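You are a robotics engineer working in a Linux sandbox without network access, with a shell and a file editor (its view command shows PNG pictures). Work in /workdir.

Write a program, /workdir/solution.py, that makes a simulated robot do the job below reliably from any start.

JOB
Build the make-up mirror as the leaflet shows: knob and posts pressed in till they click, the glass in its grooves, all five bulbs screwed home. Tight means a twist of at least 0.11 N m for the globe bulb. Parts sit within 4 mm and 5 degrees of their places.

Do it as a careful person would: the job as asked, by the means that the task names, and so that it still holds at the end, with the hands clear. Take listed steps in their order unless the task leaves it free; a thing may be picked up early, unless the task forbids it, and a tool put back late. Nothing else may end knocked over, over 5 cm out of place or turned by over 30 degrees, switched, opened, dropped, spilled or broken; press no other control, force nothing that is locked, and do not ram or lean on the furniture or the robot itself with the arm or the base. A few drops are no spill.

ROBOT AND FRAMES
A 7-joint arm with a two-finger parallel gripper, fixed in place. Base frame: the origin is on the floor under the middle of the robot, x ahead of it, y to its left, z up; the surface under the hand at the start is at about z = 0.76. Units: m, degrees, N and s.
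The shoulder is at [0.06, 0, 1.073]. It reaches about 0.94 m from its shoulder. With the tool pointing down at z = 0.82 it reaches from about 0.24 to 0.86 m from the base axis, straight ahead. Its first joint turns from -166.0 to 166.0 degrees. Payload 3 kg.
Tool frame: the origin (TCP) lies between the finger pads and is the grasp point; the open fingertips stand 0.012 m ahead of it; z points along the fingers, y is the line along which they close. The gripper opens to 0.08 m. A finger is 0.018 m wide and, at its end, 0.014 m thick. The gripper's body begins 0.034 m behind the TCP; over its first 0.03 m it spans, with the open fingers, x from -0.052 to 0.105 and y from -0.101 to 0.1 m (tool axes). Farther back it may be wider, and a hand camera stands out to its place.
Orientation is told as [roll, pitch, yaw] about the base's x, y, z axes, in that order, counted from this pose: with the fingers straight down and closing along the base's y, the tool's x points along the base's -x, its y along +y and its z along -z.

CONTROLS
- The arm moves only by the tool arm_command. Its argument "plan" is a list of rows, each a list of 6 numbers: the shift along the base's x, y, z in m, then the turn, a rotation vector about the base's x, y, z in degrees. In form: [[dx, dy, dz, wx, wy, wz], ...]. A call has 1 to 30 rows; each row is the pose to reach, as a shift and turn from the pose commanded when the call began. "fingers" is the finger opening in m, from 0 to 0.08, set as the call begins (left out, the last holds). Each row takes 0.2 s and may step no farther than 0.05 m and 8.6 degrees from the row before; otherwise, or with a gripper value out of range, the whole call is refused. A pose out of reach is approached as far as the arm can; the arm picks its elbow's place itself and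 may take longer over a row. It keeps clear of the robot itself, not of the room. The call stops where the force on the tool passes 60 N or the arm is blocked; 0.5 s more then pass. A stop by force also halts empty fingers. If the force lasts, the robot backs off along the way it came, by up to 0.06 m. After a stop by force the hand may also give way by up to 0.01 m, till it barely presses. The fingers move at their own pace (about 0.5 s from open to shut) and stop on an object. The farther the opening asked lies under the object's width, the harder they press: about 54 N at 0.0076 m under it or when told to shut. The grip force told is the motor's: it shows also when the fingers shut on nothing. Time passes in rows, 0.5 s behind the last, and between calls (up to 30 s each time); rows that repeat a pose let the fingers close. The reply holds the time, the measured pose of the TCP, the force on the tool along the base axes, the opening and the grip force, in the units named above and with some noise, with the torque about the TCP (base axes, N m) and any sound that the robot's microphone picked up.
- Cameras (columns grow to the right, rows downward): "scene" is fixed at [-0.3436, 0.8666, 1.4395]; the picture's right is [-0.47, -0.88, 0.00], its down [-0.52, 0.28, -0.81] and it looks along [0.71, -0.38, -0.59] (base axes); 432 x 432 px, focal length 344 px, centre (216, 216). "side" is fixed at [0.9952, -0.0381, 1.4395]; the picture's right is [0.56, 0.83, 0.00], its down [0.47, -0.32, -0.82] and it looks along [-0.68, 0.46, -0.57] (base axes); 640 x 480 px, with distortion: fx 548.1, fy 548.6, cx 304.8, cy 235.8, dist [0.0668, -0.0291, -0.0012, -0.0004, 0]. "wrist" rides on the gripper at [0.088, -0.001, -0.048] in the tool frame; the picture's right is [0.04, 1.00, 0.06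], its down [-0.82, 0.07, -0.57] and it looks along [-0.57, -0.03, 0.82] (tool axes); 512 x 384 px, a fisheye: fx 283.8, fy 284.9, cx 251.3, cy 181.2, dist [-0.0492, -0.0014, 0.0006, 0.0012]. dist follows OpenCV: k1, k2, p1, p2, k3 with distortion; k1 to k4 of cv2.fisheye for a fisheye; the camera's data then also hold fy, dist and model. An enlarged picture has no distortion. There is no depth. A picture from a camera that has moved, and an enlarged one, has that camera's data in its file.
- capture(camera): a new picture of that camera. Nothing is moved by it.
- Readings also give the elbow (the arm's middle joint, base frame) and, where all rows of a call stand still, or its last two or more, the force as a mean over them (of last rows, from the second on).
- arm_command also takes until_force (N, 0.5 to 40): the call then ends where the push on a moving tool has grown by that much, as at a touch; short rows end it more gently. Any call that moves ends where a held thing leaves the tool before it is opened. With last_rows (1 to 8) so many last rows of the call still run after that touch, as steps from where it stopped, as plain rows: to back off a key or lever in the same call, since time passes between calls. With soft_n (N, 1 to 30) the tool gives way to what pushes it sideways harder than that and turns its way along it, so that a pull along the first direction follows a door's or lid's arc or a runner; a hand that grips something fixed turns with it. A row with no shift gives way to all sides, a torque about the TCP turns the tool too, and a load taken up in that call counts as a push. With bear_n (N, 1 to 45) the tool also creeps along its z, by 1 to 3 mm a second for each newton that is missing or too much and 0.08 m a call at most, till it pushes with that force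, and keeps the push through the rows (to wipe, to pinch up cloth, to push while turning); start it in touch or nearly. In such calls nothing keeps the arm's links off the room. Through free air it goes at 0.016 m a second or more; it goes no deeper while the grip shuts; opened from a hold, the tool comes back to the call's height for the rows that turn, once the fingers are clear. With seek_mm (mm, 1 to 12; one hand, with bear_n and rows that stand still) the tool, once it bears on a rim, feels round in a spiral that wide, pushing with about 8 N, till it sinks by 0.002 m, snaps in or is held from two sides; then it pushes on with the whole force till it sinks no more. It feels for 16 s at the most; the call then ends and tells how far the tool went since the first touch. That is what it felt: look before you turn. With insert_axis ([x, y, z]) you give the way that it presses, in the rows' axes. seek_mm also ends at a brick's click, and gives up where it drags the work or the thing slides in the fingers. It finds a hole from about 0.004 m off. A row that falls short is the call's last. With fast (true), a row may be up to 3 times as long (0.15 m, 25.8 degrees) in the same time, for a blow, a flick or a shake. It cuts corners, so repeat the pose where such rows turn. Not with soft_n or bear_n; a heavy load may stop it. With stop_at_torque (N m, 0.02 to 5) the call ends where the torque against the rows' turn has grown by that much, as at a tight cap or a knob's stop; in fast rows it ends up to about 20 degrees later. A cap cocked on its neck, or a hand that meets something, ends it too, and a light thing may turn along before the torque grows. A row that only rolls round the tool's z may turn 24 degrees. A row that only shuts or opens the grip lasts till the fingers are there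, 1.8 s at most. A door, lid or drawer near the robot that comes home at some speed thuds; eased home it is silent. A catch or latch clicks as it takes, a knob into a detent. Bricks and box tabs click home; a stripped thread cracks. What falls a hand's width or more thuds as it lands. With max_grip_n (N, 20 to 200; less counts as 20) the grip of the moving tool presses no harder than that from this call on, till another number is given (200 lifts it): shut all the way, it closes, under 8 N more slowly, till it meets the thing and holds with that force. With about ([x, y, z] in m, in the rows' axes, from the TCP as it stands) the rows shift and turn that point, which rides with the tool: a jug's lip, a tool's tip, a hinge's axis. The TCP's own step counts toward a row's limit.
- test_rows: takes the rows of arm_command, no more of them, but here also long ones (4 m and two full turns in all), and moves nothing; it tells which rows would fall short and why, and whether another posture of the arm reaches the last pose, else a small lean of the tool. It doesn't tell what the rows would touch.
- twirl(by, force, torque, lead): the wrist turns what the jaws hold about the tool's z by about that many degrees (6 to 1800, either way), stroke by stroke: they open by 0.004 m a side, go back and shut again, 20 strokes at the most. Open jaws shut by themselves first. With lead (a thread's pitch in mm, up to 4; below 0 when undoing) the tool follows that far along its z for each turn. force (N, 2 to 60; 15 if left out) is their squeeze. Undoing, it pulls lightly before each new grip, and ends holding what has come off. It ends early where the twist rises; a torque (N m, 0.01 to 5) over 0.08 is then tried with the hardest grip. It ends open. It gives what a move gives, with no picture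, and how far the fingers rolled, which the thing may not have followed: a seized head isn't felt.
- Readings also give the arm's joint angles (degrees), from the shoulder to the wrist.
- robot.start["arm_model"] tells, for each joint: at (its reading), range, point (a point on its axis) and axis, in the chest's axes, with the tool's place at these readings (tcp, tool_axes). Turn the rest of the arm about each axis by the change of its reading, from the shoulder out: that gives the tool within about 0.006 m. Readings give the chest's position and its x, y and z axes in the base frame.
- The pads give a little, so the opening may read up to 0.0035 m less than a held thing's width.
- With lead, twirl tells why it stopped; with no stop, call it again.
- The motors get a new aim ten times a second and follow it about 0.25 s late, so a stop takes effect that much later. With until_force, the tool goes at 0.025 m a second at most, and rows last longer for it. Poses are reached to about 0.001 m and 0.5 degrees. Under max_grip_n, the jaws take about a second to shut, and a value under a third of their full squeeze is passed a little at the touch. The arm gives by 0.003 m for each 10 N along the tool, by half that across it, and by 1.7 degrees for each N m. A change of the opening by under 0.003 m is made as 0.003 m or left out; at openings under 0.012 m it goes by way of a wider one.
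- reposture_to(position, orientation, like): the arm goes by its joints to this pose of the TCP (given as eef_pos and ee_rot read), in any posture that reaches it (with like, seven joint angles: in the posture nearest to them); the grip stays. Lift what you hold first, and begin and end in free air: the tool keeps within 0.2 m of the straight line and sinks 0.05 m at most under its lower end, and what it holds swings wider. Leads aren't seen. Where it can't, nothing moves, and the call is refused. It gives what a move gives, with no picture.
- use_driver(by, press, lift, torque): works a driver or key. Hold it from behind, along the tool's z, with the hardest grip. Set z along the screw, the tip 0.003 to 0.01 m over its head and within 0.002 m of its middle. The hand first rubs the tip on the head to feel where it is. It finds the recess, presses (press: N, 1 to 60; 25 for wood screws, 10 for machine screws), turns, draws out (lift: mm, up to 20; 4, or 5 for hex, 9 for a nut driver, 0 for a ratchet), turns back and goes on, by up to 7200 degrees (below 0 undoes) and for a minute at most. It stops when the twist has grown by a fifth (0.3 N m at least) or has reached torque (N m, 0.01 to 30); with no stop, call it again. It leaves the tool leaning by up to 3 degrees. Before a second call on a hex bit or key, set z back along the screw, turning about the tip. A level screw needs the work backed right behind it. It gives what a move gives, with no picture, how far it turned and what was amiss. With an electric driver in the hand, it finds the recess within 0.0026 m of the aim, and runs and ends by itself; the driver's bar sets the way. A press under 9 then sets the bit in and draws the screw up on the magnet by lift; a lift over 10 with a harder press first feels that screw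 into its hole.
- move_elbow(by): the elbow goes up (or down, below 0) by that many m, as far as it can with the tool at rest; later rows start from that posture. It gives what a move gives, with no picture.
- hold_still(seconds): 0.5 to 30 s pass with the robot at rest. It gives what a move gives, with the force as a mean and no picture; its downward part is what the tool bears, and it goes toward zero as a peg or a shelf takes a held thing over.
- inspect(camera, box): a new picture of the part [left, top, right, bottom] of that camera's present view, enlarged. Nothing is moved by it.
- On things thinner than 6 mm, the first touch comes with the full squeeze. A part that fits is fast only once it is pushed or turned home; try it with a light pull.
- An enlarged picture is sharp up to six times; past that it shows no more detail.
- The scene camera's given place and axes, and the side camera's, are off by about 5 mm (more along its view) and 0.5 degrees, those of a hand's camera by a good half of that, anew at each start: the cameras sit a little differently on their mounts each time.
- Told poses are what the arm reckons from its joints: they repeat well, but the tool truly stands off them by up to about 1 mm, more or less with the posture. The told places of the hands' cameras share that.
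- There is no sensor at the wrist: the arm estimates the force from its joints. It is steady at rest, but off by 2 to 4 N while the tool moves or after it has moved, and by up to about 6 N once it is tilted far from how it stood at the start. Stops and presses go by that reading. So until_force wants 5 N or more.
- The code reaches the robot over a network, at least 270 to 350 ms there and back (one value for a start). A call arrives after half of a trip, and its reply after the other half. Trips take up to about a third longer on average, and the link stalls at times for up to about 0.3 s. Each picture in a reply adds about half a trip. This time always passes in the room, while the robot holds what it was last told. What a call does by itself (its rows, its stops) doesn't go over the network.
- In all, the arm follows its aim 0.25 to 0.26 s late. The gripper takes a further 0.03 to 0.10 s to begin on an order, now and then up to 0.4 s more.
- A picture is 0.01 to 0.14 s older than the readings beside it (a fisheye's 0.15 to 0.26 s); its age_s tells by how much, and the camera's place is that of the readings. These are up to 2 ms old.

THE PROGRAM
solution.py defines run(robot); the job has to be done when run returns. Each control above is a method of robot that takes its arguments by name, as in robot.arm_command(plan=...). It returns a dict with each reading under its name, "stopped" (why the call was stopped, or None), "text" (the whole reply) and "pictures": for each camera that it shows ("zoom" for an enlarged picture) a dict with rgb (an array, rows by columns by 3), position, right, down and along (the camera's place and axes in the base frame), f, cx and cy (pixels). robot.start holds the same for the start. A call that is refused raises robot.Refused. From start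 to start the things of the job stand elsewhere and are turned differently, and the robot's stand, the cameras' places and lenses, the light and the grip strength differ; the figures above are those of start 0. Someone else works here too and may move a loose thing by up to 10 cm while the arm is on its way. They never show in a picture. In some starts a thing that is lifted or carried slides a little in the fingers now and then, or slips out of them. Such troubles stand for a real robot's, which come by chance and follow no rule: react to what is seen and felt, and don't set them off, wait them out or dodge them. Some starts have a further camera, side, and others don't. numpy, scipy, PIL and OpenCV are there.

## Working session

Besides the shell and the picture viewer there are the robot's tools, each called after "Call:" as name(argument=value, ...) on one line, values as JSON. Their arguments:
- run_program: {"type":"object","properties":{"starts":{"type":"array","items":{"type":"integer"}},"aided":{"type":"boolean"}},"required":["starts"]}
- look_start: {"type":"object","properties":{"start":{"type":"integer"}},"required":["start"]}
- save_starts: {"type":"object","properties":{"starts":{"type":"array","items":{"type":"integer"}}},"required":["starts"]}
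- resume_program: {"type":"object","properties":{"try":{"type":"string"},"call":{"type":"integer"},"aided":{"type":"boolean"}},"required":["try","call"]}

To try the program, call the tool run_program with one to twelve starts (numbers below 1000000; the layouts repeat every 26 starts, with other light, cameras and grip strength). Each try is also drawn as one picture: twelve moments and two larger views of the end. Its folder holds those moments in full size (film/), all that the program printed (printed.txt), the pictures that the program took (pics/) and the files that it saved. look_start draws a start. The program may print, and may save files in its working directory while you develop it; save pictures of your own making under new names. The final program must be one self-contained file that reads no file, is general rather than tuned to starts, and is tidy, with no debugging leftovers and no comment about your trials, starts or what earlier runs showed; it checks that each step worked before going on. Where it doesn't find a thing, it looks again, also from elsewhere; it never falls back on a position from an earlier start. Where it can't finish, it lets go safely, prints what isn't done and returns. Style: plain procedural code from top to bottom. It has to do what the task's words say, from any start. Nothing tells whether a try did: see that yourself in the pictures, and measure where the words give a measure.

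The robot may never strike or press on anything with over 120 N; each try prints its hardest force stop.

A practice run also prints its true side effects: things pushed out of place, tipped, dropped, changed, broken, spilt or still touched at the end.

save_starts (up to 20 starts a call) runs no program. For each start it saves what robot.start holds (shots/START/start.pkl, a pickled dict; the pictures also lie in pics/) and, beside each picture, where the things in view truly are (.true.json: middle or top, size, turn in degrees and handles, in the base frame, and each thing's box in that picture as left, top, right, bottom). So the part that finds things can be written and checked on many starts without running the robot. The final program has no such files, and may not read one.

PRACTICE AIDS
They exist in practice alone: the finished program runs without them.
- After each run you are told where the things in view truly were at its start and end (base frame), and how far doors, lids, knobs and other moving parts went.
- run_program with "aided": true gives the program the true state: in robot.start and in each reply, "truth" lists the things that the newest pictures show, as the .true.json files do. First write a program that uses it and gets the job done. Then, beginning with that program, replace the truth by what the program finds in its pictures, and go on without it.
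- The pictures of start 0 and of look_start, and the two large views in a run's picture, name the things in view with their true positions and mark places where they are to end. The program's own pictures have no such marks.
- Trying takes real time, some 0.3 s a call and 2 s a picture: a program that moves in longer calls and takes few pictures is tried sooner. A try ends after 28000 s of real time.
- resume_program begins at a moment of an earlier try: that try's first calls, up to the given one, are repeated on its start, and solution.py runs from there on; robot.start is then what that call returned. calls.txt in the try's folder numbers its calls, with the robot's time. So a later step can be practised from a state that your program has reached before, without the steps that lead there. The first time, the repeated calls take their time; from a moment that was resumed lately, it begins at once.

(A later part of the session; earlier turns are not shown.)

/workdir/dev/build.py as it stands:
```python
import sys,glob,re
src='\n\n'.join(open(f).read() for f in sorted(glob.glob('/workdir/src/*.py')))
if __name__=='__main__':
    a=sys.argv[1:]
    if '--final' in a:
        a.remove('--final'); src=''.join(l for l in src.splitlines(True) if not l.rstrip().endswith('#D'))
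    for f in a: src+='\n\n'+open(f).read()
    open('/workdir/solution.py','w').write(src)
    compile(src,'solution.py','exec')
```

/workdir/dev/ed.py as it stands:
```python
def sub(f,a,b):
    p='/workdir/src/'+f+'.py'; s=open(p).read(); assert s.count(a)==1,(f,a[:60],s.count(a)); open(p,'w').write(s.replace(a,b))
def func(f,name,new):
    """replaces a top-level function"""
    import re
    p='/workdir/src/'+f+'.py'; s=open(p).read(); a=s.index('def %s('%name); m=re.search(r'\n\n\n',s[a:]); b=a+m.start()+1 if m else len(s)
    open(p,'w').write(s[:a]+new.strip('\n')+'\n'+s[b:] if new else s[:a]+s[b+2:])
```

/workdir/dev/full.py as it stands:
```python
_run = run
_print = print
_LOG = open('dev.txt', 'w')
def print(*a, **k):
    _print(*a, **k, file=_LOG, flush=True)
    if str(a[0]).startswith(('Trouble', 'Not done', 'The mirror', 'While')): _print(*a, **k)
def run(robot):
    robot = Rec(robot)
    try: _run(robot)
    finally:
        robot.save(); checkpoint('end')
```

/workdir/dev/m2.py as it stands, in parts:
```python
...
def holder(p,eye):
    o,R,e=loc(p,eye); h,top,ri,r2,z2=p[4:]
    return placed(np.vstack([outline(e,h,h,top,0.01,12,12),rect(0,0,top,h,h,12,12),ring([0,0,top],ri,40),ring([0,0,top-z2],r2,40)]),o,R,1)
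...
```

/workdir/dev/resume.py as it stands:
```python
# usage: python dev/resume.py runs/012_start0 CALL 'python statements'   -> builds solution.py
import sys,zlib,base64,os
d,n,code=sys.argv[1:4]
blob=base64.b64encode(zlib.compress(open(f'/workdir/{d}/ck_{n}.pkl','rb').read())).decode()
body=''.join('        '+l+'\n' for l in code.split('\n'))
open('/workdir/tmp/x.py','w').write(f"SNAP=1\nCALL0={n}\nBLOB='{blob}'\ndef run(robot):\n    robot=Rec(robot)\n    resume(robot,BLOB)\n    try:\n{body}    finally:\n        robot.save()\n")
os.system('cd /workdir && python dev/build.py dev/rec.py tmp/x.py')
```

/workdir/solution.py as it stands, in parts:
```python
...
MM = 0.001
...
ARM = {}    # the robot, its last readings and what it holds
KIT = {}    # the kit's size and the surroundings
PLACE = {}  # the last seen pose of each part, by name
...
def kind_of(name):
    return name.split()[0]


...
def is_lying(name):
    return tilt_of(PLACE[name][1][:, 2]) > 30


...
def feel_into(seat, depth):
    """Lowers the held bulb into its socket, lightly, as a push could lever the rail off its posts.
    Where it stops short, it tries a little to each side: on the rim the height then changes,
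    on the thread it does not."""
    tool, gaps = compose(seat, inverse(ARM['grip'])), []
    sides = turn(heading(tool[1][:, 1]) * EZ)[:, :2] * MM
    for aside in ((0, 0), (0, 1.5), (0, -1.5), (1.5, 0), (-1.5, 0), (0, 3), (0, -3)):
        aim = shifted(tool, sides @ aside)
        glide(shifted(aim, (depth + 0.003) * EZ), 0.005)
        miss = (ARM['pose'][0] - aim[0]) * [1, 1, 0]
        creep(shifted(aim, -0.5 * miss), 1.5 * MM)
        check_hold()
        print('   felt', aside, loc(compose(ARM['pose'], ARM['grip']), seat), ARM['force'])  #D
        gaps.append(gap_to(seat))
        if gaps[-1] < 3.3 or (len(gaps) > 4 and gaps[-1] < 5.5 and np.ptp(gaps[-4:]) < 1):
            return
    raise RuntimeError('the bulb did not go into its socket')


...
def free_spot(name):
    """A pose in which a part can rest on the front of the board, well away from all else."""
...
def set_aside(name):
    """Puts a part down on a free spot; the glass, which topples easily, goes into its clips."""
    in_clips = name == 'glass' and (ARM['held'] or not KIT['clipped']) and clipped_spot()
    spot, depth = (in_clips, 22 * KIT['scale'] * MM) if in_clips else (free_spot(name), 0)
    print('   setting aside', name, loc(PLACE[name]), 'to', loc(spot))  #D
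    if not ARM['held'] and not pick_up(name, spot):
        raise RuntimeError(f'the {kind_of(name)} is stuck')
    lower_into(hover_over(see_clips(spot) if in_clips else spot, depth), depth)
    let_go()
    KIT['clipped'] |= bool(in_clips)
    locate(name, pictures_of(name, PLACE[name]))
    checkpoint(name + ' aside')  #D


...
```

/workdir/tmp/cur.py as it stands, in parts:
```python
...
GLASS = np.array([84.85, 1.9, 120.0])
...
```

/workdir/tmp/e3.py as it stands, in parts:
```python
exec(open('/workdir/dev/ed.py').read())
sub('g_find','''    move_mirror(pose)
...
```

Call:
resume_program(try="044_start260011", call=330)

```text
start 260011: the program ran to its end; ended at 1016 s after 67 calls; force stops 0; side effects: none; picture: runs/045_start260011/film.png
truly, at the start (base frame, m): mirror base middle [0.318, 0.537, 0.778], turned -43.0 degrees; mirror glass middle [0.04, 0.656, 0.819], turned 26.0 degrees; bulb rail middle [0.41, 0.251, 0.776], turned -43.0 degrees; dimmer knob middle [0.079, 0.707, 0.767], turned 65.0 degrees; grooved post middle [0.209, 0.683, 0.837], turned 137.0 degrees; grooved post middle [0.471, 0.439, 0.837], turned 137.0 degrees; globe bulb middle [0.456, 0.089, 0.766], turned -75.0 degrees; globe bulb middle [0.475, 0.322, 0.789], turned -43.0 degrees; globe bulb middle [0.216, 0.431, 0.772], turned -131.0 degrees; globe bulb middle [0.536, 0.349, 0.772], turned 130.0 degrees; globe bulb middle [0.375, 0.679, 0.766], turned -178.0 degrees; face wash tube cap middle [0.669, 0.248, 0.783], turned 135.0 degrees; face wash tube middle [0.726, 0.304, 0.768], turned 135.0 degrees; teal work board middle [0.284, 0.501, 0.766], turned -43.0 degrees
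truly, at the end (base frame, m): mirror base middle [0.318, 0.538, 0.778], turned -43.0 degrees; mirror glass middle [0.332, 0.553, 0.848], turned 137.0 degrees; bulb rail middle [0.333, 0.554, 0.931], turned 137.0 degrees; dimmer knob middle [0.297, 0.515, 0.796], turned 67.0 degrees; grooved post middle [0.4, 0.49, 0.845], turned 137.0 degrees; grooved post middle [0.265, 0.616, 0.845], turned 137.0 degrees; globe bulb middle [0.456, 0.089, 0.766], turned -75.0 degrees; globe bulb middle [0.248, 0.633, 0.964], turned -137.0 degrees; globe bulb middle [0.216, 0.431, 0.772], turned -131.0 degrees; globe bulb middle [0.536, 0.35, 0.772], turned 130.0 degrees; globe bulb middle [0.375, 0.679, 0.766], turned -178.0 degrees; make-up mirror leaflet middle [0.455, 0.788, 1.045], turned -50.0 degrees; upper vanity chest drawer middle [0.458, 0.791, 0.857], slid to 0.0 (shut 0.0, open 0.15); teal work board middle [0.284, 0.501, 0.766], turned -43.0 degrees; vanity chest middle [0.481, 0.809, 0.937], turned 40.0 degrees; lower vanity chest drawer middle [0.458, 0.791, 0.786], slid to 0.0 (shut 0.0, open 0.15)
truly, parts that move: upper vanity chest drawer slides from 0 (shut) to 150 (open) mm: 0 at the start, 0 to 0 on the way, 0 at the end; swing mirror turns from -15 (shut) to 18 (open) degrees: 0 at the start, 0 to 0 on the way, 0 at the end; lower vanity chest drawer slides from 0 (shut) to 150 (open) mm: 0 at the start, 0 to 0 on the way, 0 at the end
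resumed; pose off [ 0.3  0.1 -0.2]
   setting aside bulb 2 (254.6 -48.7 41.4 | 0.1 0.2 38.6) to (180.1 -133.6 16.9 | 38.1 59.9 38.6)
Trouble: there is no room to put the bulb down
== TROUBLE: call 330, t 0, real 0
== bulb 2 held: call 331, t 775, real 2
   seat: rail (-1.0 0.5 0.1 | -0.0 -0.0 -0.2) 0.76
   in hand bulb 2 (0.1 0.3 0.1 | 0.4 0.5 0.3) 0.80 
   rail (-0.2 -0.0 -0.1 | -0.0 -0.0 0.1) 0.73
   felt (0, 0) (-0.2 0.4 4.3 | 0.1 -0.1 -0.0) [-0.2  0.   2.1]
   felt (0, 1.5) (0.5 0.7 4.4 | 0.1 -0.1 -0.0) [-1.6  2.3  1.4]
   felt (0, -1.5) (-0.5 -1.1 4.3 | -0.2 -0.1 0.0) [-0.1  0.4 -0.3]
   felt (1.5, 0) (1.0 -0.7 4.2 | 0.1 0.2 0.0) [0.4 0.6 0.1]
   felt (-1.5, 0) (-0.6 0.2 4.4 | 0.0 0.0 -0.0) [-2.1  0.1  0.4]
   seat: rail (1.2 -0.5 0.1 | -0.0 0.0 -0.5) 0.80
   offset bulb 2 (0.3 0.7 1.5 | -0.1 -0.1 -0.0) 0.92 
== bulb 2 in socket: call 363, t 830, real 65
   twirl 108 0.06 z 985.1 [-1.1 -0.5  0.2] None 108.0 -8.9 w 52 t 838 
   twirl 108 0.06 z 984.2 [ 1.1  0.5 -0.1] None 108.0 -3.2 w 52 t 854 
   twirl 108 0.06 z 984.1 [-0.7 -0.6  0.3] None 108.0 -1.7 w 52 t 870 
   twirl 108 0.06 z 982.9 [-0.3 -1.3 -0.5] None 108.0 -1.0 w 52 t 886 
   twirl 108 0.06 z 981.5 [-1.   0.2  1.3] None 108.0 -0.7 w 52 t 901 
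   twirl 108 0.06 z 981.9 [1.6 0.5 0.3] None 108.0 -0.5 w 52 t 917 
   twirl 108 0.06 z 980.3 [ 1.3 -0.4 -0.3] None 108.0 -1.8 w 52 t 941 
   twirl 108 0.06 z 980.0 [-0.2  0.5  0.2] None 108.0 -0.1 w 52 t 957 
   twirl 108 0.06 z 979.5 [-0.8  0.3  0.5] None 108.0 -0.5 w 52 t 972 
   twirl 108 0.06 z 978.6 [-0.6  0.1 -0.2]  to the torque asked for 12.0 -80.2 w 52 t 992 
   twirl 6 0.135 z 978.6 [-0.3  0.7  0. ] None 6.0 -74.8 w 52 t 997 
   twirl 6 0.135 z 978.6 [-1.   1.4 -0.8]  to the torque asked for 0.0 -68.5 w 52 t 1011 
   rail (-0.9 1.0 0.2 | 0.0 -0.0 0.4) 0.84
   offset bulb 2 (0.5 0.0 0.5 | -0.1 0.8 -0.0) 0.86 
== bulb 2 fast: call 397, t 1014, real 262
```

```bash
cd /workdir; cat > tmp/e4.py <<'E'
exec(open('/workdir/dev/ed.py').read())
sub('h_hand','gaps[-1] < 5.5 and','gaps[-1] < 6 and')
sub('i_room','''    """Puts a part down on a free spot; the glass, which topples easily, goes into its clips."""
''','''    """Puts a part down on a free spot. The glass, which topples easily, goes into its clips, and a
    bulb that is held upright goes back into its holder."""
''')
sub('i_room','''else (free_spot(name), 0)
''','''else (free_spot(name), 0)
    if ARM['held'] and kind_of(name) == 'bulb' and not is_lying(name):
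        spot, depth = PLACE[name], 11 * KIT['scale'] * MM
''')
E
python tmp/e4.py; python dev/resume.py runs/044_start260011 330 "set_aside('bulb 2')"; wc -l solution.py
```

```text
2167 solution.py
```

Call:
resume_program(try="044_start260011", call=330)

```text
start 260011: the program ran to its end; ended at 796 s after 12 calls; force stops 0; side effects: none; picture: runs/046_start260011/film.png
truly, at the start (base frame, m): mirror base middle [0.318, 0.537, 0.778], turned -43.0 degrees; mirror glass middle [0.04, 0.656, 0.819], turned 26.0 degrees; bulb rail middle [0.41, 0.251, 0.776], turned -43.0 degrees; dimmer knob middle [0.079, 0.707, 0.767], turned 65.0 degrees; grooved post middle [0.209, 0.683, 0.837], turned 137.0 degrees; grooved post middle [0.471, 0.439, 0.837], turned 137.0 degrees; globe bulb middle [0.456, 0.089, 0.766], turned -75.0 degrees; globe bulb middle [0.475, 0.322, 0.789], turned -43.0 degrees; globe bulb middle [0.216, 0.431, 0.772], turned -131.0 degrees; globe bulb middle [0.536, 0.349, 0.772], turned 130.0 degrees; globe bulb middle [0.375, 0.679, 0.766], turned -178.0 degrees; face wash tube cap middle [0.669, 0.248, 0.783], turned 135.0 degrees; face wash tube middle [0.726, 0.304, 0.768], turned 135.0 degrees; teal work board middle [0.284, 0.501, 0.766], turned -43.0 degrees
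truly, at the end (base frame, m): mirror base middle [0.318, 0.538, 0.778], turned -43.0 degrees; mirror glass middle [0.332, 0.553, 0.848], turned 137.0 degrees; bulb rail middle [0.332, 0.554, 0.931], turned 137.0 degrees; dimmer knob middle [0.297, 0.515, 0.796], turned 67.0 degrees; grooved post middle [0.4, 0.49, 0.845], turned 137.0 degrees; grooved post middle [0.265, 0.616, 0.845], turned 137.0 degrees; globe bulb middle [0.456, 0.089, 0.766], turned -75.0 degrees; globe bulb middle [0.475, 0.323, 0.789], turned 122.0 degrees; globe bulb middle [0.216, 0.431, 0.772], turned -131.0 degrees; globe bulb middle [0.536, 0.35, 0.772], turned 130.0 degrees; globe bulb middle [0.375, 0.679, 0.766], turned -178.0 degrees; face wash tube cap middle [0.669, 0.248, 0.783], turned 135.0 degrees; face wash tube middle [0.726, 0.304, 0.768], turned 135.0 degrees; teal work board middle [0.284, 0.501, 0.766], turned -43.0 degrees; lipstick stand middle [0.692, 0.601, 0.767], turned 125.0 degrees
resumed; pose off [ 0.3  0.1 -0.2]
   setting aside bulb 2 (254.6 -48.7 41.4 | 0.1 0.2 38.6) to (254.6 -48.7 41.4 | 0.1 0.2 38.6)
   in hand bulb 2 (0.4 1.0 0.1 | -0.2 0.3 0.1) 0.80 
   lowered bulb 2 (-0.1 -0.2 0.1 | 0.3 0.0 -0.1) [-0.9  0.  -0.3] 
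   locate bulb 2 (254.6 -48.7 41.6 | 1.2 -0.2 -156.2) change (0.1 0.1 0.2 | -1.5 0.5 0.3) 0.81 
== bulb 2 aside: call 342, t 795, real 24
```

```bash
cd /workdir; python dev/build.py --final && python dev/lint.py; python dev/build.py dev/rec.py dev/full.py; python -c "
import random
random.seed(5)
print([26*random.randrange(10,38000)+k for k in (0,2,4,6,7,9,10,12,14,15,17,18)])
print([26*random.randrange(10,38000)+k for k in (19,25,1,3,5,8,11,13,16,20,22,24)])"; df -h /workdir | tail -1
```

```text
unused globals ['run']
unused in board_edges {'eye'}
unused in clips_edges {'eye'}
no doc (>4 lines): line ring drawing_of grasp_for
lines 2035 long 0 prints 3 4 blank False
[435500, 611158, 903400, 49666, 793657, 424615, 88618, 267526, 193168, 633765, 799517, 420412]
[649057, 926795, 173993, 978201, 425105, 22602, 369549, 695721, 476492, 310512, 663854, 272218]
/dev/vda        252G   13G   70G  15% /
```

Call:
run_program(starts=[435500,611158,903400,49666,793657,424615,88618,267526,193168,633765,799517,420412])

```text
start 435500: the program ran to its end; ended at 1956 s after 634 calls; force stops 0; side effects: none; picture: runs/047_start435500/film.png
truly, at the start (base frame, m): mirror base middle [0.34, 0.526, 0.786], turned -47.0 degrees; mirror glass middle [0.101, 0.667, 0.826], turned 51.0 degrees; bulb rail middle [0.412, 0.242, 0.784], turned -47.0 degrees; dimmer knob middle [0.164, 0.441, 0.775], turned 81.0 degrees; grooved post middle [0.243, 0.675, 0.843], turned -41.0 degrees; grooved post middle [0.483, 0.421, 0.843], turned 133.0 degrees; globe bulb middle [0.532, 0.252, 0.796], turned 168.0 degrees; globe bulb middle [0.56, 0.187, 0.776], turned 76.0 degrees; globe bulb middle [0.237, 0.358, 0.779], turned -91.0 degrees; globe bulb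 middle [0.555, 0.329, 0.779], turned 98.0 degrees; globe bulb middle [0.557, 0.414, 0.779], turned 153.0 degrees; teal work board middle [0.305, 0.493, 0.774], turned -47.0 degrees
truly, at the end (base frame, m): mirror base middle [0.339, 0.527, 0.786], turned -49.0 degrees; mirror glass middle [0.354, 0.542, 0.854], turned 132.0 degrees; bulb rail middle [0.354, 0.541, 0.935], turned 131.0 degrees; dimmer knob middle [0.316, 0.507, 0.803], turned 20.0 degrees; grooved post middle [0.295, 0.608, 0.851], turned 131.0 degrees; grooved post middle [0.414, 0.474, 0.851], turned -49.0 degrees; globe bulb middle [0.279, 0.626, 0.967], turned -179.0 degrees; globe bulb middle [0.354, 0.541, 0.967], turned 147.0 degrees; globe bulb middle [0.316, 0.584, 0.967], turned 153.0 degrees; globe bulb middle [0.429, 0.456, 0.967], turned -86.0 degrees; globe bulb middle [0.391, 0.499, 0.967], turned 172.0 degrees
truly, parts that move: upper vanity chest drawer slides from 0 (shut) to 150 (open) mm: 0 at the start, 0 to 0 on the way, 0 at the end; lower vanity chest drawer slides from 0 (shut) to 150 (open) mm: 0 at the start, 0 to 0 on the way, 0 at the end; swing mirror turns from -15 (shut) to 18 (open) degrees: 0 at the start, 0 to 0 on the way, 0 at the end
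The mirror is built.

start 611158: the program ran to its end; ended at 1883 s after 639 calls; force stops 0; side effects: none; picture: runs/047_start611158/film.png
truly, at the start (base frame, m): mirror base middle [0.329, 0.584, 0.788], turned -41.0 degrees; mirror glass middle [0.03, 0.705, 0.83], turned 6.0 degrees; bulb rail middle [0.431, 0.296, 0.786], turned -41.0 degrees; dimmer knob middle [0.154, 0.58, 0.777], turned -128.0 degrees; grooved post middle [0.214, 0.73, 0.848], turned 139.0 degrees; grooved post middle [0.488, 0.488, 0.848], turned 139.0 degrees; globe bulb middle [0.492, 0.309, 0.782], turned -161.0 degrees; globe bulb middle [0.495, 0.37, 0.799], turned -41.0 degrees; globe bulb middle [0.213, 0.486, 0.782], turned 125.0 degrees; globe bulb middle [0.585, 0.348, 0.789], turned -62.0 degrees; globe bulb middle [0.55, 0.555, 0.776], turned 136.0 degrees
truly, at the end (base frame, m): mirror base middle [0.328, 0.583, 0.788], turned -45.0 degrees; mirror glass middle [0.343, 0.599, 0.859], turned 135.0 degrees; bulb rail middle [0.344, 0.598, 0.944], turned -45.0 degrees; dimmer knob middle [0.306, 0.56, 0.806], turned -116.0 degrees; grooved post middle [0.277, 0.664, 0.856], turned 135.0 degrees; grooved post middle [0.41, 0.532, 0.856], turned 135.0 degrees; globe bulb middle [0.344, 0.598, 0.977], turned -146.0 degrees; globe bulb middle [0.26, 0.681, 0.977], turned 150.0 degrees; globe bulb middle [0.302, 0.64, 0.977], turned -92.0 degrees; globe bulb middle [0.428, 0.514, 0.977], turned -54.0 degrees; globe bulb middle [0.386, 0.556, 0.977], turned -86.0 degrees
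truly, parts that move: upper vanity chest drawer slides from 0 (shut) to 150 (open) mm: -0 at the start, -0 to -0 on the way, -0 at the end; lower vanity chest drawer slides from 0 (shut) to 150 (open) mm: 0 at the start, 0 to 0 on the way, 0 at the end; swing mirror turns from -15 (shut) to 18 (open) degrees: 0 at the start, 0 to 0 on the way, 0 at the end
The mirror is built.

start 903400: the program ran to its end; ended at 2057 s after 680 calls; force stops 0; side effects: none; picture: runs/047_start903400/film.png
truly, at the start (base frame, m): mirror base middle [0.683, 0.101, 0.791], turned -89.0 degrees; mirror glass middle [0.585, 0.392, 0.832], turned -179.0 degrees; bulb rail middle [0.54, -0.162, 0.789], turned -89.0 degrees; dimmer knob middle [0.626, 0.317, 0.78], turned 164.0 degrees; grooved post middle [0.713, 0.28, 0.85], turned 91.0 degrees; grooved post middle [0.717, -0.077, 0.85], turned 91.0 degrees; globe bulb middle [0.625, -0.204, 0.785], turned -174.0 degrees; globe bulb middle [0.497, 0.068, 0.785], turned -73.0 degrees; globe bulb middle [0.574, 0.074, 0.785], turned 141.0 degrees; globe bulb middle [0.678, -0.239, 0.785], turned 101.0 degrees; globe bulb middle [0.758, -0.128, 0.785], turned -90.0 degrees; teal work board middle [0.633, 0.101, 0.779], turned -89.0 degrees; make-up mirror leaflet middle [0.922, 0.175, 1.057], turned -89.0 degrees
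truly, at the end (base frame, m): mirror base middle [0.684, 0.104, 0.791], turned -97.0 degrees; mirror glass middle [0.705, 0.102, 0.861], turned 83.0 degrees; bulb rail middle [0.705, 0.101, 0.943], turned 83.0 degrees; dimmer knob middle [0.654, 0.108, 0.809], turned -173.0 degrees; grooved post middle [0.716, 0.192, 0.857], turned 83.0 degrees; grooved post middle [0.694, 0.01, 0.857], turned 83.0 degrees; globe bulb middle [0.691, -0.014, 0.976], turned 60.0 degrees; globe bulb middle [0.719, 0.216, 0.976], turned 15.0 degrees; globe bulb middle [0.712, 0.158, 0.976], turned 4.0 degrees; globe bulb middle [0.698, 0.043, 0.976], turned -18.0 degrees; globe bulb middle [0.705, 0.101, 0.976], turned -13.0 degrees; teal work board middle [0.634, 0.101, 0.779], turned -89.0 degrees; make-up mirror leaflet middle [0.922, 0.175, 1.057], turned -89.0 degrees
truly, parts that move: upper vanity chest drawer slides from 0 (shut) to 150 (open) mm: 0 at the start, 0 to 0 on the way, 0 at the end; swing mirror turns from -15 (shut) to 18 (open) degrees: 0 at the start, 0 to 0 on the way, 0 at the end; lower vanity chest drawer slides from 0 (shut) to 150 (open) mm: 0 at the start, 0 to 0 on the way, 0 at the end
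The mirror is built.

start 49666: the program ran to its end; ended at 1905 s after 634 calls; force stops 0; side effects: none; picture: runs/047_start49666/film.png
truly, at the start (base frame, m): mirror base middle [0.421, 0.503, 0.79], turned -49.0 degrees; mirror glass middle [0.173, 0.643, 0.831], turned -7.0 degrees; bulb rail middle [0.484, 0.211, 0.788], turned -49.0 degrees; dimmer knob middle [0.334, 0.344, 0.779], turned 165.0 degrees; grooved post middle [0.328, 0.658, 0.849], turned 131.0 degrees; grooved post middle [0.563, 0.391, 0.849], turned 132.0 degrees; globe bulb middle [0.607, 0.218, 0.801], turned -49.0 degrees; globe bulb middle [0.661, 0.15, 0.778], turned 33.0 degrees; globe bulb middle [0.366, 0.376, 0.784], turned -118.0 degrees; globe bulb middle [0.712, 0.319, 0.784], turned 113.0 degrees; globe bulb middle [0.667, 0.414, 0.78], turned 31.0 degrees; teal work board middle [0.384, 0.471, 0.779], turned -49.0 degrees
truly, at the end (base frame, m): mirror base middle [0.44, 0.516, 0.79], turned -87.0 degrees; mirror glass middle [0.462, 0.518, 0.86], turned -87.0 degrees; bulb rail middle [0.462, 0.517, 0.942], turned 94.0 degrees; dimmer knob middle [0.41, 0.514, 0.808], turned 172.0 degrees; grooved post middle [0.457, 0.608, 0.857], turned 93.0 degrees; grooved post middle [0.467, 0.426, 0.857], turned 93.0 degrees; globe bulb middle [0.455, 0.632, 0.975], turned 17.0 degrees; globe bulb middle [0.469, 0.401, 0.975], turned -97.0 degrees; globe bulb middle [0.458, 0.574, 0.975], turned -17.0 degrees; globe bulb middle [0.465, 0.459, 0.975], turned -75.0 degrees; globe bulb middle [0.462, 0.517, 0.975], turned 160.0 degrees
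truly, parts that move: upper vanity chest drawer slides from 0 (shut) to 150 (open) mm: 0 at the start, 0 to 0 on the way, 0 at the end; lower vanity chest drawer slides from 0 (shut) to 150 (open) mm: 0 at the start, 0 to 0 on the way, 0 at the end; swing mirror turns from -15 (shut) to 18 (open) degrees: 0 at the start, 0 to 0 on the way, 0 at the end
The mirror is built.

start 793657: the program ran to its end; ended at 2358 s after 717 calls; force stops 0; side effects: none; picture: runs/047_start793657/film.png
truly, at the start (base frame, m): mirror base middle [0.362, 0.571, 0.788], turned -48.0 degrees; mirror glass middle [0.097, 0.733, 0.83], turned -86.0 degrees; bulb rail middle [0.428, 0.272, 0.786], turned -48.0 degrees; dimmer knob middle [0.325, 0.47, 0.776], turned -18.0 degrees; grooved post middle [0.265, 0.73, 0.848], turned 132.0 degrees; grooved post middle [0.508, 0.457, 0.848], turned 132.0 degrees; globe bulb middle [0.437, 0.18, 0.781], turned -45.0 degrees; globe bulb middle [0.501, 0.338, 0.799], turned -48.0 degrees; globe bulb middle [0.449, 0.397, 0.799], turned -48.0 degrees; globe bulb middle [0.596, 0.309, 0.787], turned -111.0 degrees; globe bulb middle [0.586, 0.428, 0.781], turned 123.0 degrees; teal work board middle [0.324, 0.538, 0.776], turned -48.0 degrees
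truly, at the end (base frame, m): mirror base middle [0.364, 0.572, 0.788], turned -48.0 degrees; mirror glass middle [0.38, 0.587, 0.859], turned -48.0 degrees; bulb rail middle [0.381, 0.586, 0.944], turned -48.0 degrees; dimmer knob middle [0.341, 0.551, 0.806], turned -2.0 degrees; grooved post middle [0.443, 0.517, 0.856], turned 131.0 degrees; grooved post middle [0.318, 0.657, 0.856], turned 132.0 degrees; globe bulb middle [0.381, 0.586, 0.978], turned 14.0 degrees; globe bulb middle [0.301, 0.674, 0.978], turned -119.0 degrees; globe bulb middle [0.341, 0.63, 0.978], turned -140.0 degrees; globe bulb middle [0.42, 0.543, 0.978], turned 5.0 degrees; globe bulb middle [0.46, 0.499, 0.978], turned 50.0 degrees; teal work board middle [0.326, 0.539, 0.776], turned -48.0 degrees
truly, parts that move: upper vanity chest drawer slides from 0 (shut) to 150 (open) mm: 0 at the start, 0 to 0 on the way, 0 at the end; swing mirror turns from -15 (shut) to 18 (open) degrees: 0 at the start, 0 to 0 on the way, 0 at the end; lower vanity chest drawer slides from 0 (shut) to 150 (open) mm: 0 at the start, 0 to 0 on the way, 0 at the end
The mirror is built.

start 424615: the program ran to its end; ended at 1906 s after 654 calls; force stops 0; side effects: none; picture: runs/047_start424615/film.png
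truly, at the start (base frame, m): mirror base middle [0.403, 0.605, 0.788], turned -44.0 degrees; mirror glass middle [0.151, 0.712, 0.827], turned 175.0 degrees; bulb rail middle [0.489, 0.329, 0.786], turned -44.0 degrees; dimmer knob middle [0.149, 0.627, 0.777], turned 81.0 degrees; grooved post middle [0.301, 0.747, 0.844], turned 136.0 degrees; grooved post middle [0.55, 0.509, 0.844], turned 136.0 degrees; globe bulb middle [0.68, 0.316, 0.776], turned 49.0 degrees; globe bulb middle [0.58, 0.375, 0.781], turned 171.0 degrees; globe bulb middle [0.225, 0.568, 0.782], turned 100.0 degrees; globe bulb middle [0.726, 0.414, 0.781], turned -45.0 degrees; globe bulb middle [0.635, 0.507, 0.781], turned 60.0 degrees
truly, at the end (base frame, m): mirror base middle [0.403, 0.605, 0.788], turned -44.0 degrees; mirror glass middle [0.417, 0.62, 0.855], turned -44.0 degrees; bulb rail middle [0.418, 0.619, 0.935], turned -44.0 degrees; dimmer knob middle [0.383, 0.583, 0.805], turned 79.0 degrees; grooved post middle [0.354, 0.681, 0.852], turned -44.0 degrees; grooved post middle [0.481, 0.558, 0.852], turned 136.0 degrees; globe bulb middle [0.458, 0.58, 0.966], turned 132.0 degrees; globe bulb middle [0.498, 0.541, 0.966], turned 75.0 degrees; globe bulb middle [0.337, 0.696, 0.966], turned 124.0 degrees; globe bulb middle [0.418, 0.619, 0.966], turned 123.0 degrees; globe bulb middle [0.377, 0.658, 0.966], turned 129.0 degrees
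truly, parts that move: upper vanity chest drawer slides from 0 (shut) to 150 (open) mm: 0 at the start, 0 to 0 on the way, 0 at the end; lower vanity chest drawer slides from 0 (shut) to 150 (open) mm: 0 at the start, 0 to 0 on the way, 0 at the end; swing mirror turns from -15 (shut) to 18 (open) degrees: 0 at the start, 0 to 0 on the way, 0 at the end
The mirror is built.

start 88618: the program ran to its end; ended at 2154 s after 761 calls; force stops 0; side effects: none; picture: runs/047_start88618/film.png
truly, at the start (base frame, m): mirror base middle [0.362, 0.486, 0.776], turned -45.0 degrees; mirror glass middle [0.107, 0.607, 0.815], turned -119.0 degrees; bulb rail middle [0.439, 0.209, 0.774], turned -45.0 degrees; dimmer knob middle [0.054, 0.577, 0.765], turned 60.0 degrees; grooved post middle [0.264, 0.63, 0.832], turned 135.0 degrees; grooved post middle [0.505, 0.387, 0.832], turned 135.0 degrees; globe bulb middle [0.457, 0.096, 0.766], turned -72.0 degrees; globe bulb middle [0.504, 0.275, 0.786], turned -45.0 degrees; globe bulb middle [0.184, 0.406, 0.77], turned 137.0 degrees; globe bulb middle [0.674, 0.275, 0.77], turned 23.0 degrees; globe bulb middle [0.597, 0.368, 0.77], turned -174.0 degrees; face wash tube cap middle [0.696, 0.195, 0.783], turned 133.0 degrees; face wash tube middle [0.756, 0.251, 0.767], turned 133.0 degrees; teal work board middle [0.328, 0.453, 0.765], turned -45.0 degrees
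truly, at the end (base frame, m): mirror base middle [0.358, 0.49, 0.776], turned -66.0 degrees; mirror glass middle [0.377, 0.499, 0.843], turned 114.0 degrees; bulb rail middle [0.376, 0.498, 0.922], turned 114.0 degrees; dimmer knob middle [0.331, 0.478, 0.793], turned 54.0 degrees; grooved post middle [0.412, 0.418, 0.84], turned 113.0 degrees; grooved post middle [0.341, 0.579, 0.84], turned -66.0 degrees; globe bulb middle [0.421, 0.396, 0.954], turned 31.0 degrees; globe bulb middle [0.331, 0.599, 0.954], turned 171.0 degrees; globe bulb middle [0.354, 0.549, 0.954], turned 74.0 degrees; globe bulb middle [0.399, 0.447, 0.954], turned 61.0 degrees; globe bulb middle [0.376, 0.498, 0.954], turned 71.0 degrees; face wash tube cap middle [0.696, 0.195, 0.783], turned 133.0 degrees; face wash tube middle [0.756, 0.251, 0.767], turned 133.0 degrees; teal work board middle [0.329, 0.453, 0.765], turned -45.0 degrees
truly, parts that move: upper vanity chest drawer slides from 0 (shut) to 150 (open) mm: 0 at the start, 0 to 0 on the way, 0 at the end; swing mirror turns from -15 (shut) to 18 (open) degrees: 0 at the start, 0 to 0 on the way, 0 at the end; lower vanity chest drawer slides from 0 (shut) to 150 (open) mm: 0 at the start, 0 to 0 on the way, 0 at the end
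Trouble: the arm did not get there (stopped in row 1: the held thing left the tool; the commanded pose is now the measured one)
The mirror is built.

start 267526: the program ran to its end; ended at 1873 s after 642 calls; force stops 0; side effects: none; picture: runs/047_start267526/film.png
truly, at the start (base frame, m): mirror base middle [0.223, 0.637, 0.776], turned -44.0 degrees; mirror glass middle [-0.009, 0.775, 0.816], turned -144.0 degrees; bulb rail middle [0.308, 0.357, 0.774], turned -44.0 degrees; dimmer knob middle [-0.129, 0.74, 0.765], turned 28.0 degrees; grooved post middle [0.12, 0.781, 0.833], turned 136.0 degrees; grooved post middle [0.371, 0.539, 0.833], turned 136.0 degrees; globe bulb middle [0.4, 0.356, 0.775], turned -177.0 degrees; globe bulb middle [0.309, 0.272, 0.766], turned 63.0 degrees; globe bulb middle [0.065, 0.487, 0.764], turned 144.0 degrees; globe bulb middle [0.567, 0.481, 0.766], turned 135.0 degrees; globe bulb middle [0.306, 0.732, 0.764], turned -39.0 degrees; teal work board middle [0.19, 0.602, 0.764], turned -44.0 degrees; face wash tube cap middle [0.565, 0.338, 0.785], turned 134.0 degrees; face wash tube middle [0.628, 0.399, 0.768], turned 134.0 degrees; make-up mirror leaflet middle [0.37, 0.88, 1.043], turned -43.0 degrees
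truly, at the end (base frame, m): mirror base middle [0.213, 0.637, 0.776], turned -66.0 degrees; mirror glass middle [0.233, 0.646, 0.844], turned -66.0 degrees; bulb rail middle [0.232, 0.644, 0.925], turned 114.0 degrees; dimmer knob middle [0.186, 0.624, 0.793], turned -39.0 degrees; grooved post middle [0.196, 0.727, 0.841], turned 114.0 degrees; grooved post middle [0.269, 0.563, 0.841], turned -66.0 degrees; globe bulb middle [0.255, 0.593, 0.957], turned 85.0 degrees; globe bulb middle [0.278, 0.541, 0.957], turned 56.0 degrees; globe bulb middle [0.209, 0.696, 0.957], turned 16.0 degrees; globe bulb middle [0.232, 0.644, 0.957], turned -36.0 degrees; globe bulb middle [0.186, 0.748, 0.957], turned 29.0 degrees; teal work board middle [0.19, 0.602, 0.764], turned -44.0 degrees; face wash tube cap middle [0.565, 0.338, 0.785], turned 134.0 degrees; make-up mirror leaflet middle [0.37, 0.88, 1.043], turned -43.0 degrees
truly, parts that move: upper vanity chest drawer slides from 0 (shut) to 150 (open) mm: 0 at the start, 0 to 0 on the way, 0 at the end; swing mirror turns from -15 (shut) to 18 (open) degrees: 0 at the start, 0 to 0 on the way, 0 at the end; lower vanity chest drawer slides from 0 (shut) to 150 (open) mm: 0 at the start, 0 to 0 on the way, 0 at the end
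The mirror is built.

start 193168: the program ran to its end; ended at 1922 s after 629 calls; force stops 0; side effects: none; picture: runs/047_start193168/film.png
truly, at the start (base frame, m): mirror base middle [0.285, 0.642, 0.781], turned -38.0 degrees; mirror glass middle [0.027, 0.735, 0.821], turned -69.0 degrees; bulb rail middle [0.399, 0.369, 0.779], turned -38.0 degrees; dimmer knob middle [-0.075, 0.7, 0.77], turned 107.0 degrees; grooved post middle [0.166, 0.777, 0.839], turned -40.0 degrees; grooved post middle [0.444, 0.559, 0.839], turned 140.0 degrees; globe bulb middle [0.628, 0.3, 0.769], turned -168.0 degrees; globe bulb middle [0.192, 0.53, 0.774], turned -127.0 degrees; globe bulb middle [0.163, 0.474, 0.773], turned -140.0 degrees; globe bulb middle [0.601, 0.438, 0.774], turned 38.0 degrees; globe bulb middle [0.455, 0.678, 0.769], turned 130.0 degrees
truly, at the end (base frame, m): mirror base middle [0.285, 0.643, 0.781], turned -38.0 degrees; mirror glass middle [0.297, 0.66, 0.85], turned -38.0 degrees; bulb rail middle [0.297, 0.66, 0.932], turned -37.0 degrees; dimmer knob middle [0.266, 0.619, 0.798], turned 137.0 degrees; grooved post middle [0.226, 0.715, 0.847], turned -38.0 degrees; grooved post middle [0.369, 0.604, 0.847], turned 142.0 degrees; globe bulb middle [0.343, 0.625, 0.964], turned 17.0 degrees; globe bulb middle [0.252, 0.695, 0.964], turned 26.0 degrees; globe bulb middle [0.297, 0.66, 0.964], turned 22.0 degrees; globe bulb middle [0.388, 0.59, 0.964], turned 70.0 degrees; globe bulb middle [0.206, 0.73, 0.964], turned -36.0 degrees
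truly, parts that move: upper vanity chest drawer slides from 0 (shut) to 150 (open) mm: 0 at the start, 0 to 0 on the way, 0 at the end; lower vanity chest drawer slides from 0 (shut) to 150 (open) mm: 0 at the start, 0 to 0 on the way, 0 at the end; swing mirror turns from -15 (shut) to 18 (open) degrees: 0 at the start, 0 to 0 on the way, 0 at the end
The mirror is built.

start 633765: the program ran to its end; ended at 1839 s after 632 calls; force stops 0; side effects: none; picture: runs/047_start633765/film.png
truly, at the start (base frame, m): mirror base middle [0.257, 0.508, 0.794], turned -40.0 degrees; mirror glass middle [0.001, 0.598, 0.834], turned -149.0 degrees; bulb rail middle [0.359, 0.239, 0.793], turned -40.0 degrees; dimmer knob middle [0.087, 0.44, 0.784], turned -150.0 degrees; grooved post middle [0.146, 0.642, 0.851], turned 140.0 degrees; grooved post middle [0.408, 0.422, 0.851], turned 142.0 degrees; globe bulb middle [0.541, 0.207, 0.783], turned -171.0 degrees; globe bulb middle [0.47, 0.206, 0.789], turned -126.0 degrees; globe bulb middle [0.221, 0.402, 0.789], turned -34.0 degrees; globe bulb middle [0.567, 0.338, 0.789], turned 96.0 degrees; globe bulb middle [0.525, 0.424, 0.785], turned -58.0 degrees; teal work board middle [0.227, 0.471, 0.783], turned -40.0 degrees; make-up mirror leaflet middle [0.459, 0.755, 1.062], turned -32.0 degrees
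truly, at the end (base frame, m): mirror base middle [0.256, 0.51, 0.794], turned -45.0 degrees; mirror glass middle [0.27, 0.525, 0.862], turned 135.0 degrees; bulb rail middle [0.271, 0.525, 0.941], turned 135.0 degrees; dimmer knob middle [0.235, 0.489, 0.812], turned -140.0 degrees; grooved post middle [0.208, 0.587, 0.858], turned 135.0 degrees; grooved post middle [0.333, 0.462, 0.858], turned -45.0 degrees; globe bulb middle [0.271, 0.525, 0.972], turned 153.0 degrees; globe bulb middle [0.31, 0.485, 0.972], turned -143.0 degrees; globe bulb middle [0.193, 0.603, 0.972], turned -122.0 degrees; globe bulb middle [0.349, 0.446, 0.972], turned -148.0 degrees; globe bulb middle [0.232, 0.564, 0.972], turned 163.0 degrees; teal work board middle [0.227, 0.472, 0.783], turned -40.0 degrees
truly, parts that move: upper vanity chest drawer slides from 0 (shut) to 150 (open) mm: 0 at the start, 0 to 0 on the way, 0 at the end; lower vanity chest drawer slides from 0 (shut) to 150 (open) mm: 0 at the start, 0 to 0 on the way, 0 at the end; swing mirror turns from -15 (shut) to 18 (open) degrees: 0 at the start, 0 to 0 on the way, 0 at the end
The mirror is built.

start 799517: the program ran to its end; ended at 1306 s after 578 calls; force stops 0; side effects: none; picture: runs/047_start799517/film.png
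truly, at the start (base frame, m): mirror base middle [0.309, 0.643, 0.791], turned -43.0 degrees; mirror glass middle [0.038, 0.774, 0.832], turned -76.0 degrees; bulb rail middle [0.399, 0.36, 0.789], turned -43.0 degrees; dimmer knob middle [0.08, 0.592, 0.78], turned 121.0 degrees; grooved post middle [0.202, 0.788, 0.85], turned 137.0 degrees; grooved post middle [0.461, 0.546, 0.85], turned 137.0 degrees; globe bulb middle [0.496, 0.365, 0.799], turned -45.0 degrees; globe bulb middle [0.464, 0.431, 0.802], turned -43.0 degrees; globe bulb middle [0.589, 0.322, 0.779], turned -44.0 degrees; globe bulb middle [0.662, 0.503, 0.779], turned -15.0 degrees; globe bulb middle [0.509, 0.618, 0.781], turned 156.0 degrees; face wash tube cap middle [0.663, 0.357, 0.795], turned 135.0 degrees; face wash tube middle [0.717, 0.41, 0.78], turned 135.0 degrees; teal work board middle [0.275, 0.607, 0.78], turned -43.0 degrees
truly, at the end (base frame, m): mirror base middle [0.309, 0.644, 0.791], turned -43.0 degrees; mirror glass middle [0.091, 0.733, 0.796], turned -62.0 degrees; bulb rail middle [0.4, 0.36, 0.789], turned -43.0 degrees; dimmer knob middle [0.288, 0.621, 0.809], turned 62.0 degrees; grooved post middle [0.257, 0.721, 0.857], turned 137.0 degrees; grooved post middle [0.39, 0.597, 0.857], turned 137.0 degrees; globe bulb middle [0.497, 0.366, 0.799], turned -45.0 degrees; globe bulb middle [0.464, 0.431, 0.802], turned -43.0 degrees; globe bulb middle [0.589, 0.322, 0.779], turned -44.0 degrees; globe bulb middle [0.662, 0.503, 0.779], turned -15.0 degrees; globe bulb middle [0.13, 0.619, 0.785], turned -126.0 degrees; face wash tube cap middle [0.663, 0.357, 0.795], turned 135.0 degrees
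truly, parts that move: upper vanity chest drawer slides from 0 (shut) to 150 (open) mm: 0 at the start, 0 to 0 on the way, 0 at the end; lower vanity chest drawer slides from 0 (shut) to 150 (open) mm: 0 at the start, 0 to 0 on the way, 0 at the end; swing mirror turns from -15 (shut) to 18 (open) degrees: 0 at the start, 0 to 0 on the way, 0 at the end
Trouble: the arm did not get there (stopped in row 5: the held thing left the tool; the commanded pose is now the measured one)
Trouble: not to be seen: glass
Trouble: no glass is to be seen
Trouble: no glass is to be seen
Trouble: no glass is to be seen
Trouble: no glass is to be seen
Trouble: no glass is to be seen
Trouble: no glass is to be seen
Not done: glass, rail, bulb 1, bulb 2, bulb 3, bulb 4, bulb 5

start 420412: the program ran to its end; ended at 1884 s after 647 calls; force stops 0; side effects: none; picture: runs/047_start420412/film.png
truly, at the start (base frame, m): mirror base middle [0.446, 0.542, 0.777], turned -48.0 degrees; mirror glass middle [0.195, 0.667, 0.819], turned -126.0 degrees; bulb rail middle [0.512, 0.242, 0.775], turned -48.0 degrees; dimmer knob middle [0.153, 0.676, 0.765], turned -49.0 degrees; grooved post middle [0.349, 0.701, 0.837], turned 132.0 degrees; grooved post middle [0.592, 0.427, 0.837], turned 132.0 degrees; globe bulb middle [0.633, 0.129, 0.764], turned 27.0 degrees; globe bulb middle [0.336, 0.383, 0.77], turned -131.0 degrees; globe bulb middle [0.292, 0.443, 0.77], turned 5.0 degrees; globe bulb middle [0.75, 0.294, 0.77], turned -86.0 degrees; globe bulb middle [0.694, 0.409, 0.77], turned 75.0 degrees
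truly, at the end (base frame, m): mirror base middle [0.447, 0.542, 0.777], turned -48.0 degrees; mirror glass middle [0.464, 0.556, 0.848], turned 132.0 degrees; bulb rail middle [0.463, 0.556, 0.933], turned 132.0 degrees; dimmer knob middle [0.423, 0.521, 0.795], turned 147.0 degrees; grooved post middle [0.4, 0.627, 0.845], turned 132.0 degrees; grooved post middle [0.525, 0.486, 0.845], turned 132.0 degrees; globe bulb middle [0.463, 0.556, 0.967], turned 167.0 degrees; globe bulb middle [0.384, 0.644, 0.967], turned -136.0 degrees; globe bulb middle [0.423, 0.6, 0.967], turned -121.0 degrees; globe bulb middle [0.542, 0.467, 0.967], turned -131.0 degrees; globe bulb middle [0.502, 0.512, 0.967], turned -118.0 degrees
truly, parts that move: upper vanity chest drawer slides from 0 (shut) to 150 (open) mm: 0 at the start, 0 to 0 on the way, 0 at the end; lower vanity chest drawer slides from 0 (shut) to 150 (open) mm: 0 at the start, 0 to 0 on the way, 0 at the end; swing mirror turns from -15 (shut) to 18 (open) degrees: 0 at the start, 0 to 0 on the way, 0 at the end
The mirror is built.
```

```bash
cd /workdir
python dev/marg.py 047 | cut -c1-330; grep -B12 -A3 "left the tool" runs/047_start799517/dev.txt | cut -c1-200; grep -B6 -A8 "left the tool" runs/047_start88618/dev.txt | cut -c1-200
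```

```text
047_start193168 rim:knob; aside:bulb 4
047_start267526 aside:bulb 5; rail  0.37
047_start420412 aside:glass; rim:glass; locate glass 0.47; felt; felt; felt
047_start424615 off knob [1.3, 0.1, 2.4]
047_start435500 rim:knob; off knob [1.4, 0.4, 2.2]
047_start49666 rim:knob; off knob [-0.8, -2.9, -1.1]; off bulb 3 [0.5, 0.2, 2.1]; rail  0.17
047_start611158 rim:knob; off bulb 1 [0.4, 0.7, 2.3]; off bulb 3 [-0.1, 0.5, 2.6]; off bulb 5 [-0.3, 0.9, 2.5]; off bulb 4 [-0.1, 0.7, 2.2]
047_start633765 
047_start793657 rim:knob; aside:bulb 2; cost bulb 4 23.1
047_start799517 aside:bulb 4; T:the arm did not get there (stop; T:no glass is to be seen; T:no glass is to be seen; T:no glass is to be seen; T:no glass is to be seen; T:no glass is to be seen; T:no glass is to be seen
047_start88618 aside:glass; clips  0.51; rim:glass; rim:knob; T:the arm did not get there (stop; slid post 2 [-0.5, 0.5, -12.0, 0.2, 0.1]; seat: post 1 0.54
047_start903400 aside:glass; clips  0.40; cost bulb 3 18.4; cost bulb 3 18.5
   seat: base (0.3 0.4 0.0 | -0.0 0.0 -0.4) 0.81
   in hand post 2 (-0.5 1.6 -0.2 | 0.4 0.2 -0.0) 0.90 
   lowered post 2 (0.3 -0.7 1.2 | -0.2 -0.1 -0.1) [ 0.5 -0.6  1.5] 
   pressed [ 0.2  0.1 -1.1] [-1.3 -1.5 22.7] snap
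   offset post 2 (0.2 0.0 -0.0 | 0.1 0.0 0.1) 0.73 
== post 2 fast: call 223, t 519, real 1861
   grasp glass 2.0 (-276.0 -95.5 108.8 | -0.0 -0.0 147.3)
   locate glass (-284.0 -90.4 -0.9 | -0.0 -0.0 147.1) change (0.6 0.0 -0.7 | 0.0 0.0 -0.1) 0.87 
   grasp glass 2.0 (-276.5 -95.3 108.1 | -0.0 -0.0 147.1)
   locate glass (-283.8 -90.2 -0.7 | -0.0 -0.0 147.2) change (-0.1 -0.2 0.2 | 0.0 0.0 0.1) 0.87 
   gripped 3.7 of 3.8 off [-0.32 -0.02  0.48] [-0.8 -1.2  1.7]
== glass held: call 237, t 577, real 2023
Trouble: the arm did not get there (stopped in row 5: the held thing left the tool; the commanded pose is now the measured one)
== TROUBLE: call 239, t 581, real 2030
   mirror (-0.5 -0.6 0.0 | -0.0 0.0 0.2) 0.56
g0.25 r0.64 /0.51 b0.80 b0.77 b0.76 b0.69 b0.66 /0.34 Trouble: not to be seen: glass
   grasp post 2 1.5 (-173.6 29.8 141.0 | -0.1 0.1 -179.2)
   locate post 2 (-174.8 29.0 0.2 | -0.3 0.3 0.2) change (-0.8 -0.7 0.1 | -0.3 0.2 -0.6) 0.84 
   grasp post 2 1.5 (-174.0 29.8 141.2 | -0.3 0.3 -179.8)
   locate post 2 (-174.5 29.2 0.8 | -0.4 0.4 0.3) change (0.2 0.2 0.6 | -0.1 0.1 0.1) 0.79 
   gripped 22.1 of 22.4 off [ 0.33  0.19 -0.07] [1.2 0.1 0.7]
== post 2 held: call 200, t 483, real 2968
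Trouble: the arm did not get there (stopped in row 1: the held thing left the tool; the commanded pose is now the measured one)
== TROUBLE: call 201, t 485, real 2972
   mirror (0.7 0.4 0.0 | -0.0 0.0 -0.1) 0.59
g0.70 /0.28 r0.55 /0.43 p0.66 /0.23 b0.76 b0.75 b0.71 b0.71 b0.68 /0.31 == survey: call 257, t 572, real 3237
   grasp post 2 1.5 (-175.4 28.3 140.7 | -0.0 -0.1 -177.9)
   locate post 2 (-175.5 27.5 0.2 | -0.2 0.0 0.2) change (-0.5 -0.6 0.5 | -0.2 0.2 -1.8) 0.94 
   grasp post 2 1.5 (-175.4 28.1 141.2 | -0.2 0.0 -179.8)
   locate post 2 (-175.5 27.7 0.1 | -0.2 0.0 0.3) change (0.0 0.2 -0.0 | 0.1 -0.0 0.1) 0.80 
   gripped 22.1 of 22.4 off [ 0.07 -0.23 -0.1 ] [ 0.  -0.4 -0.4]
```

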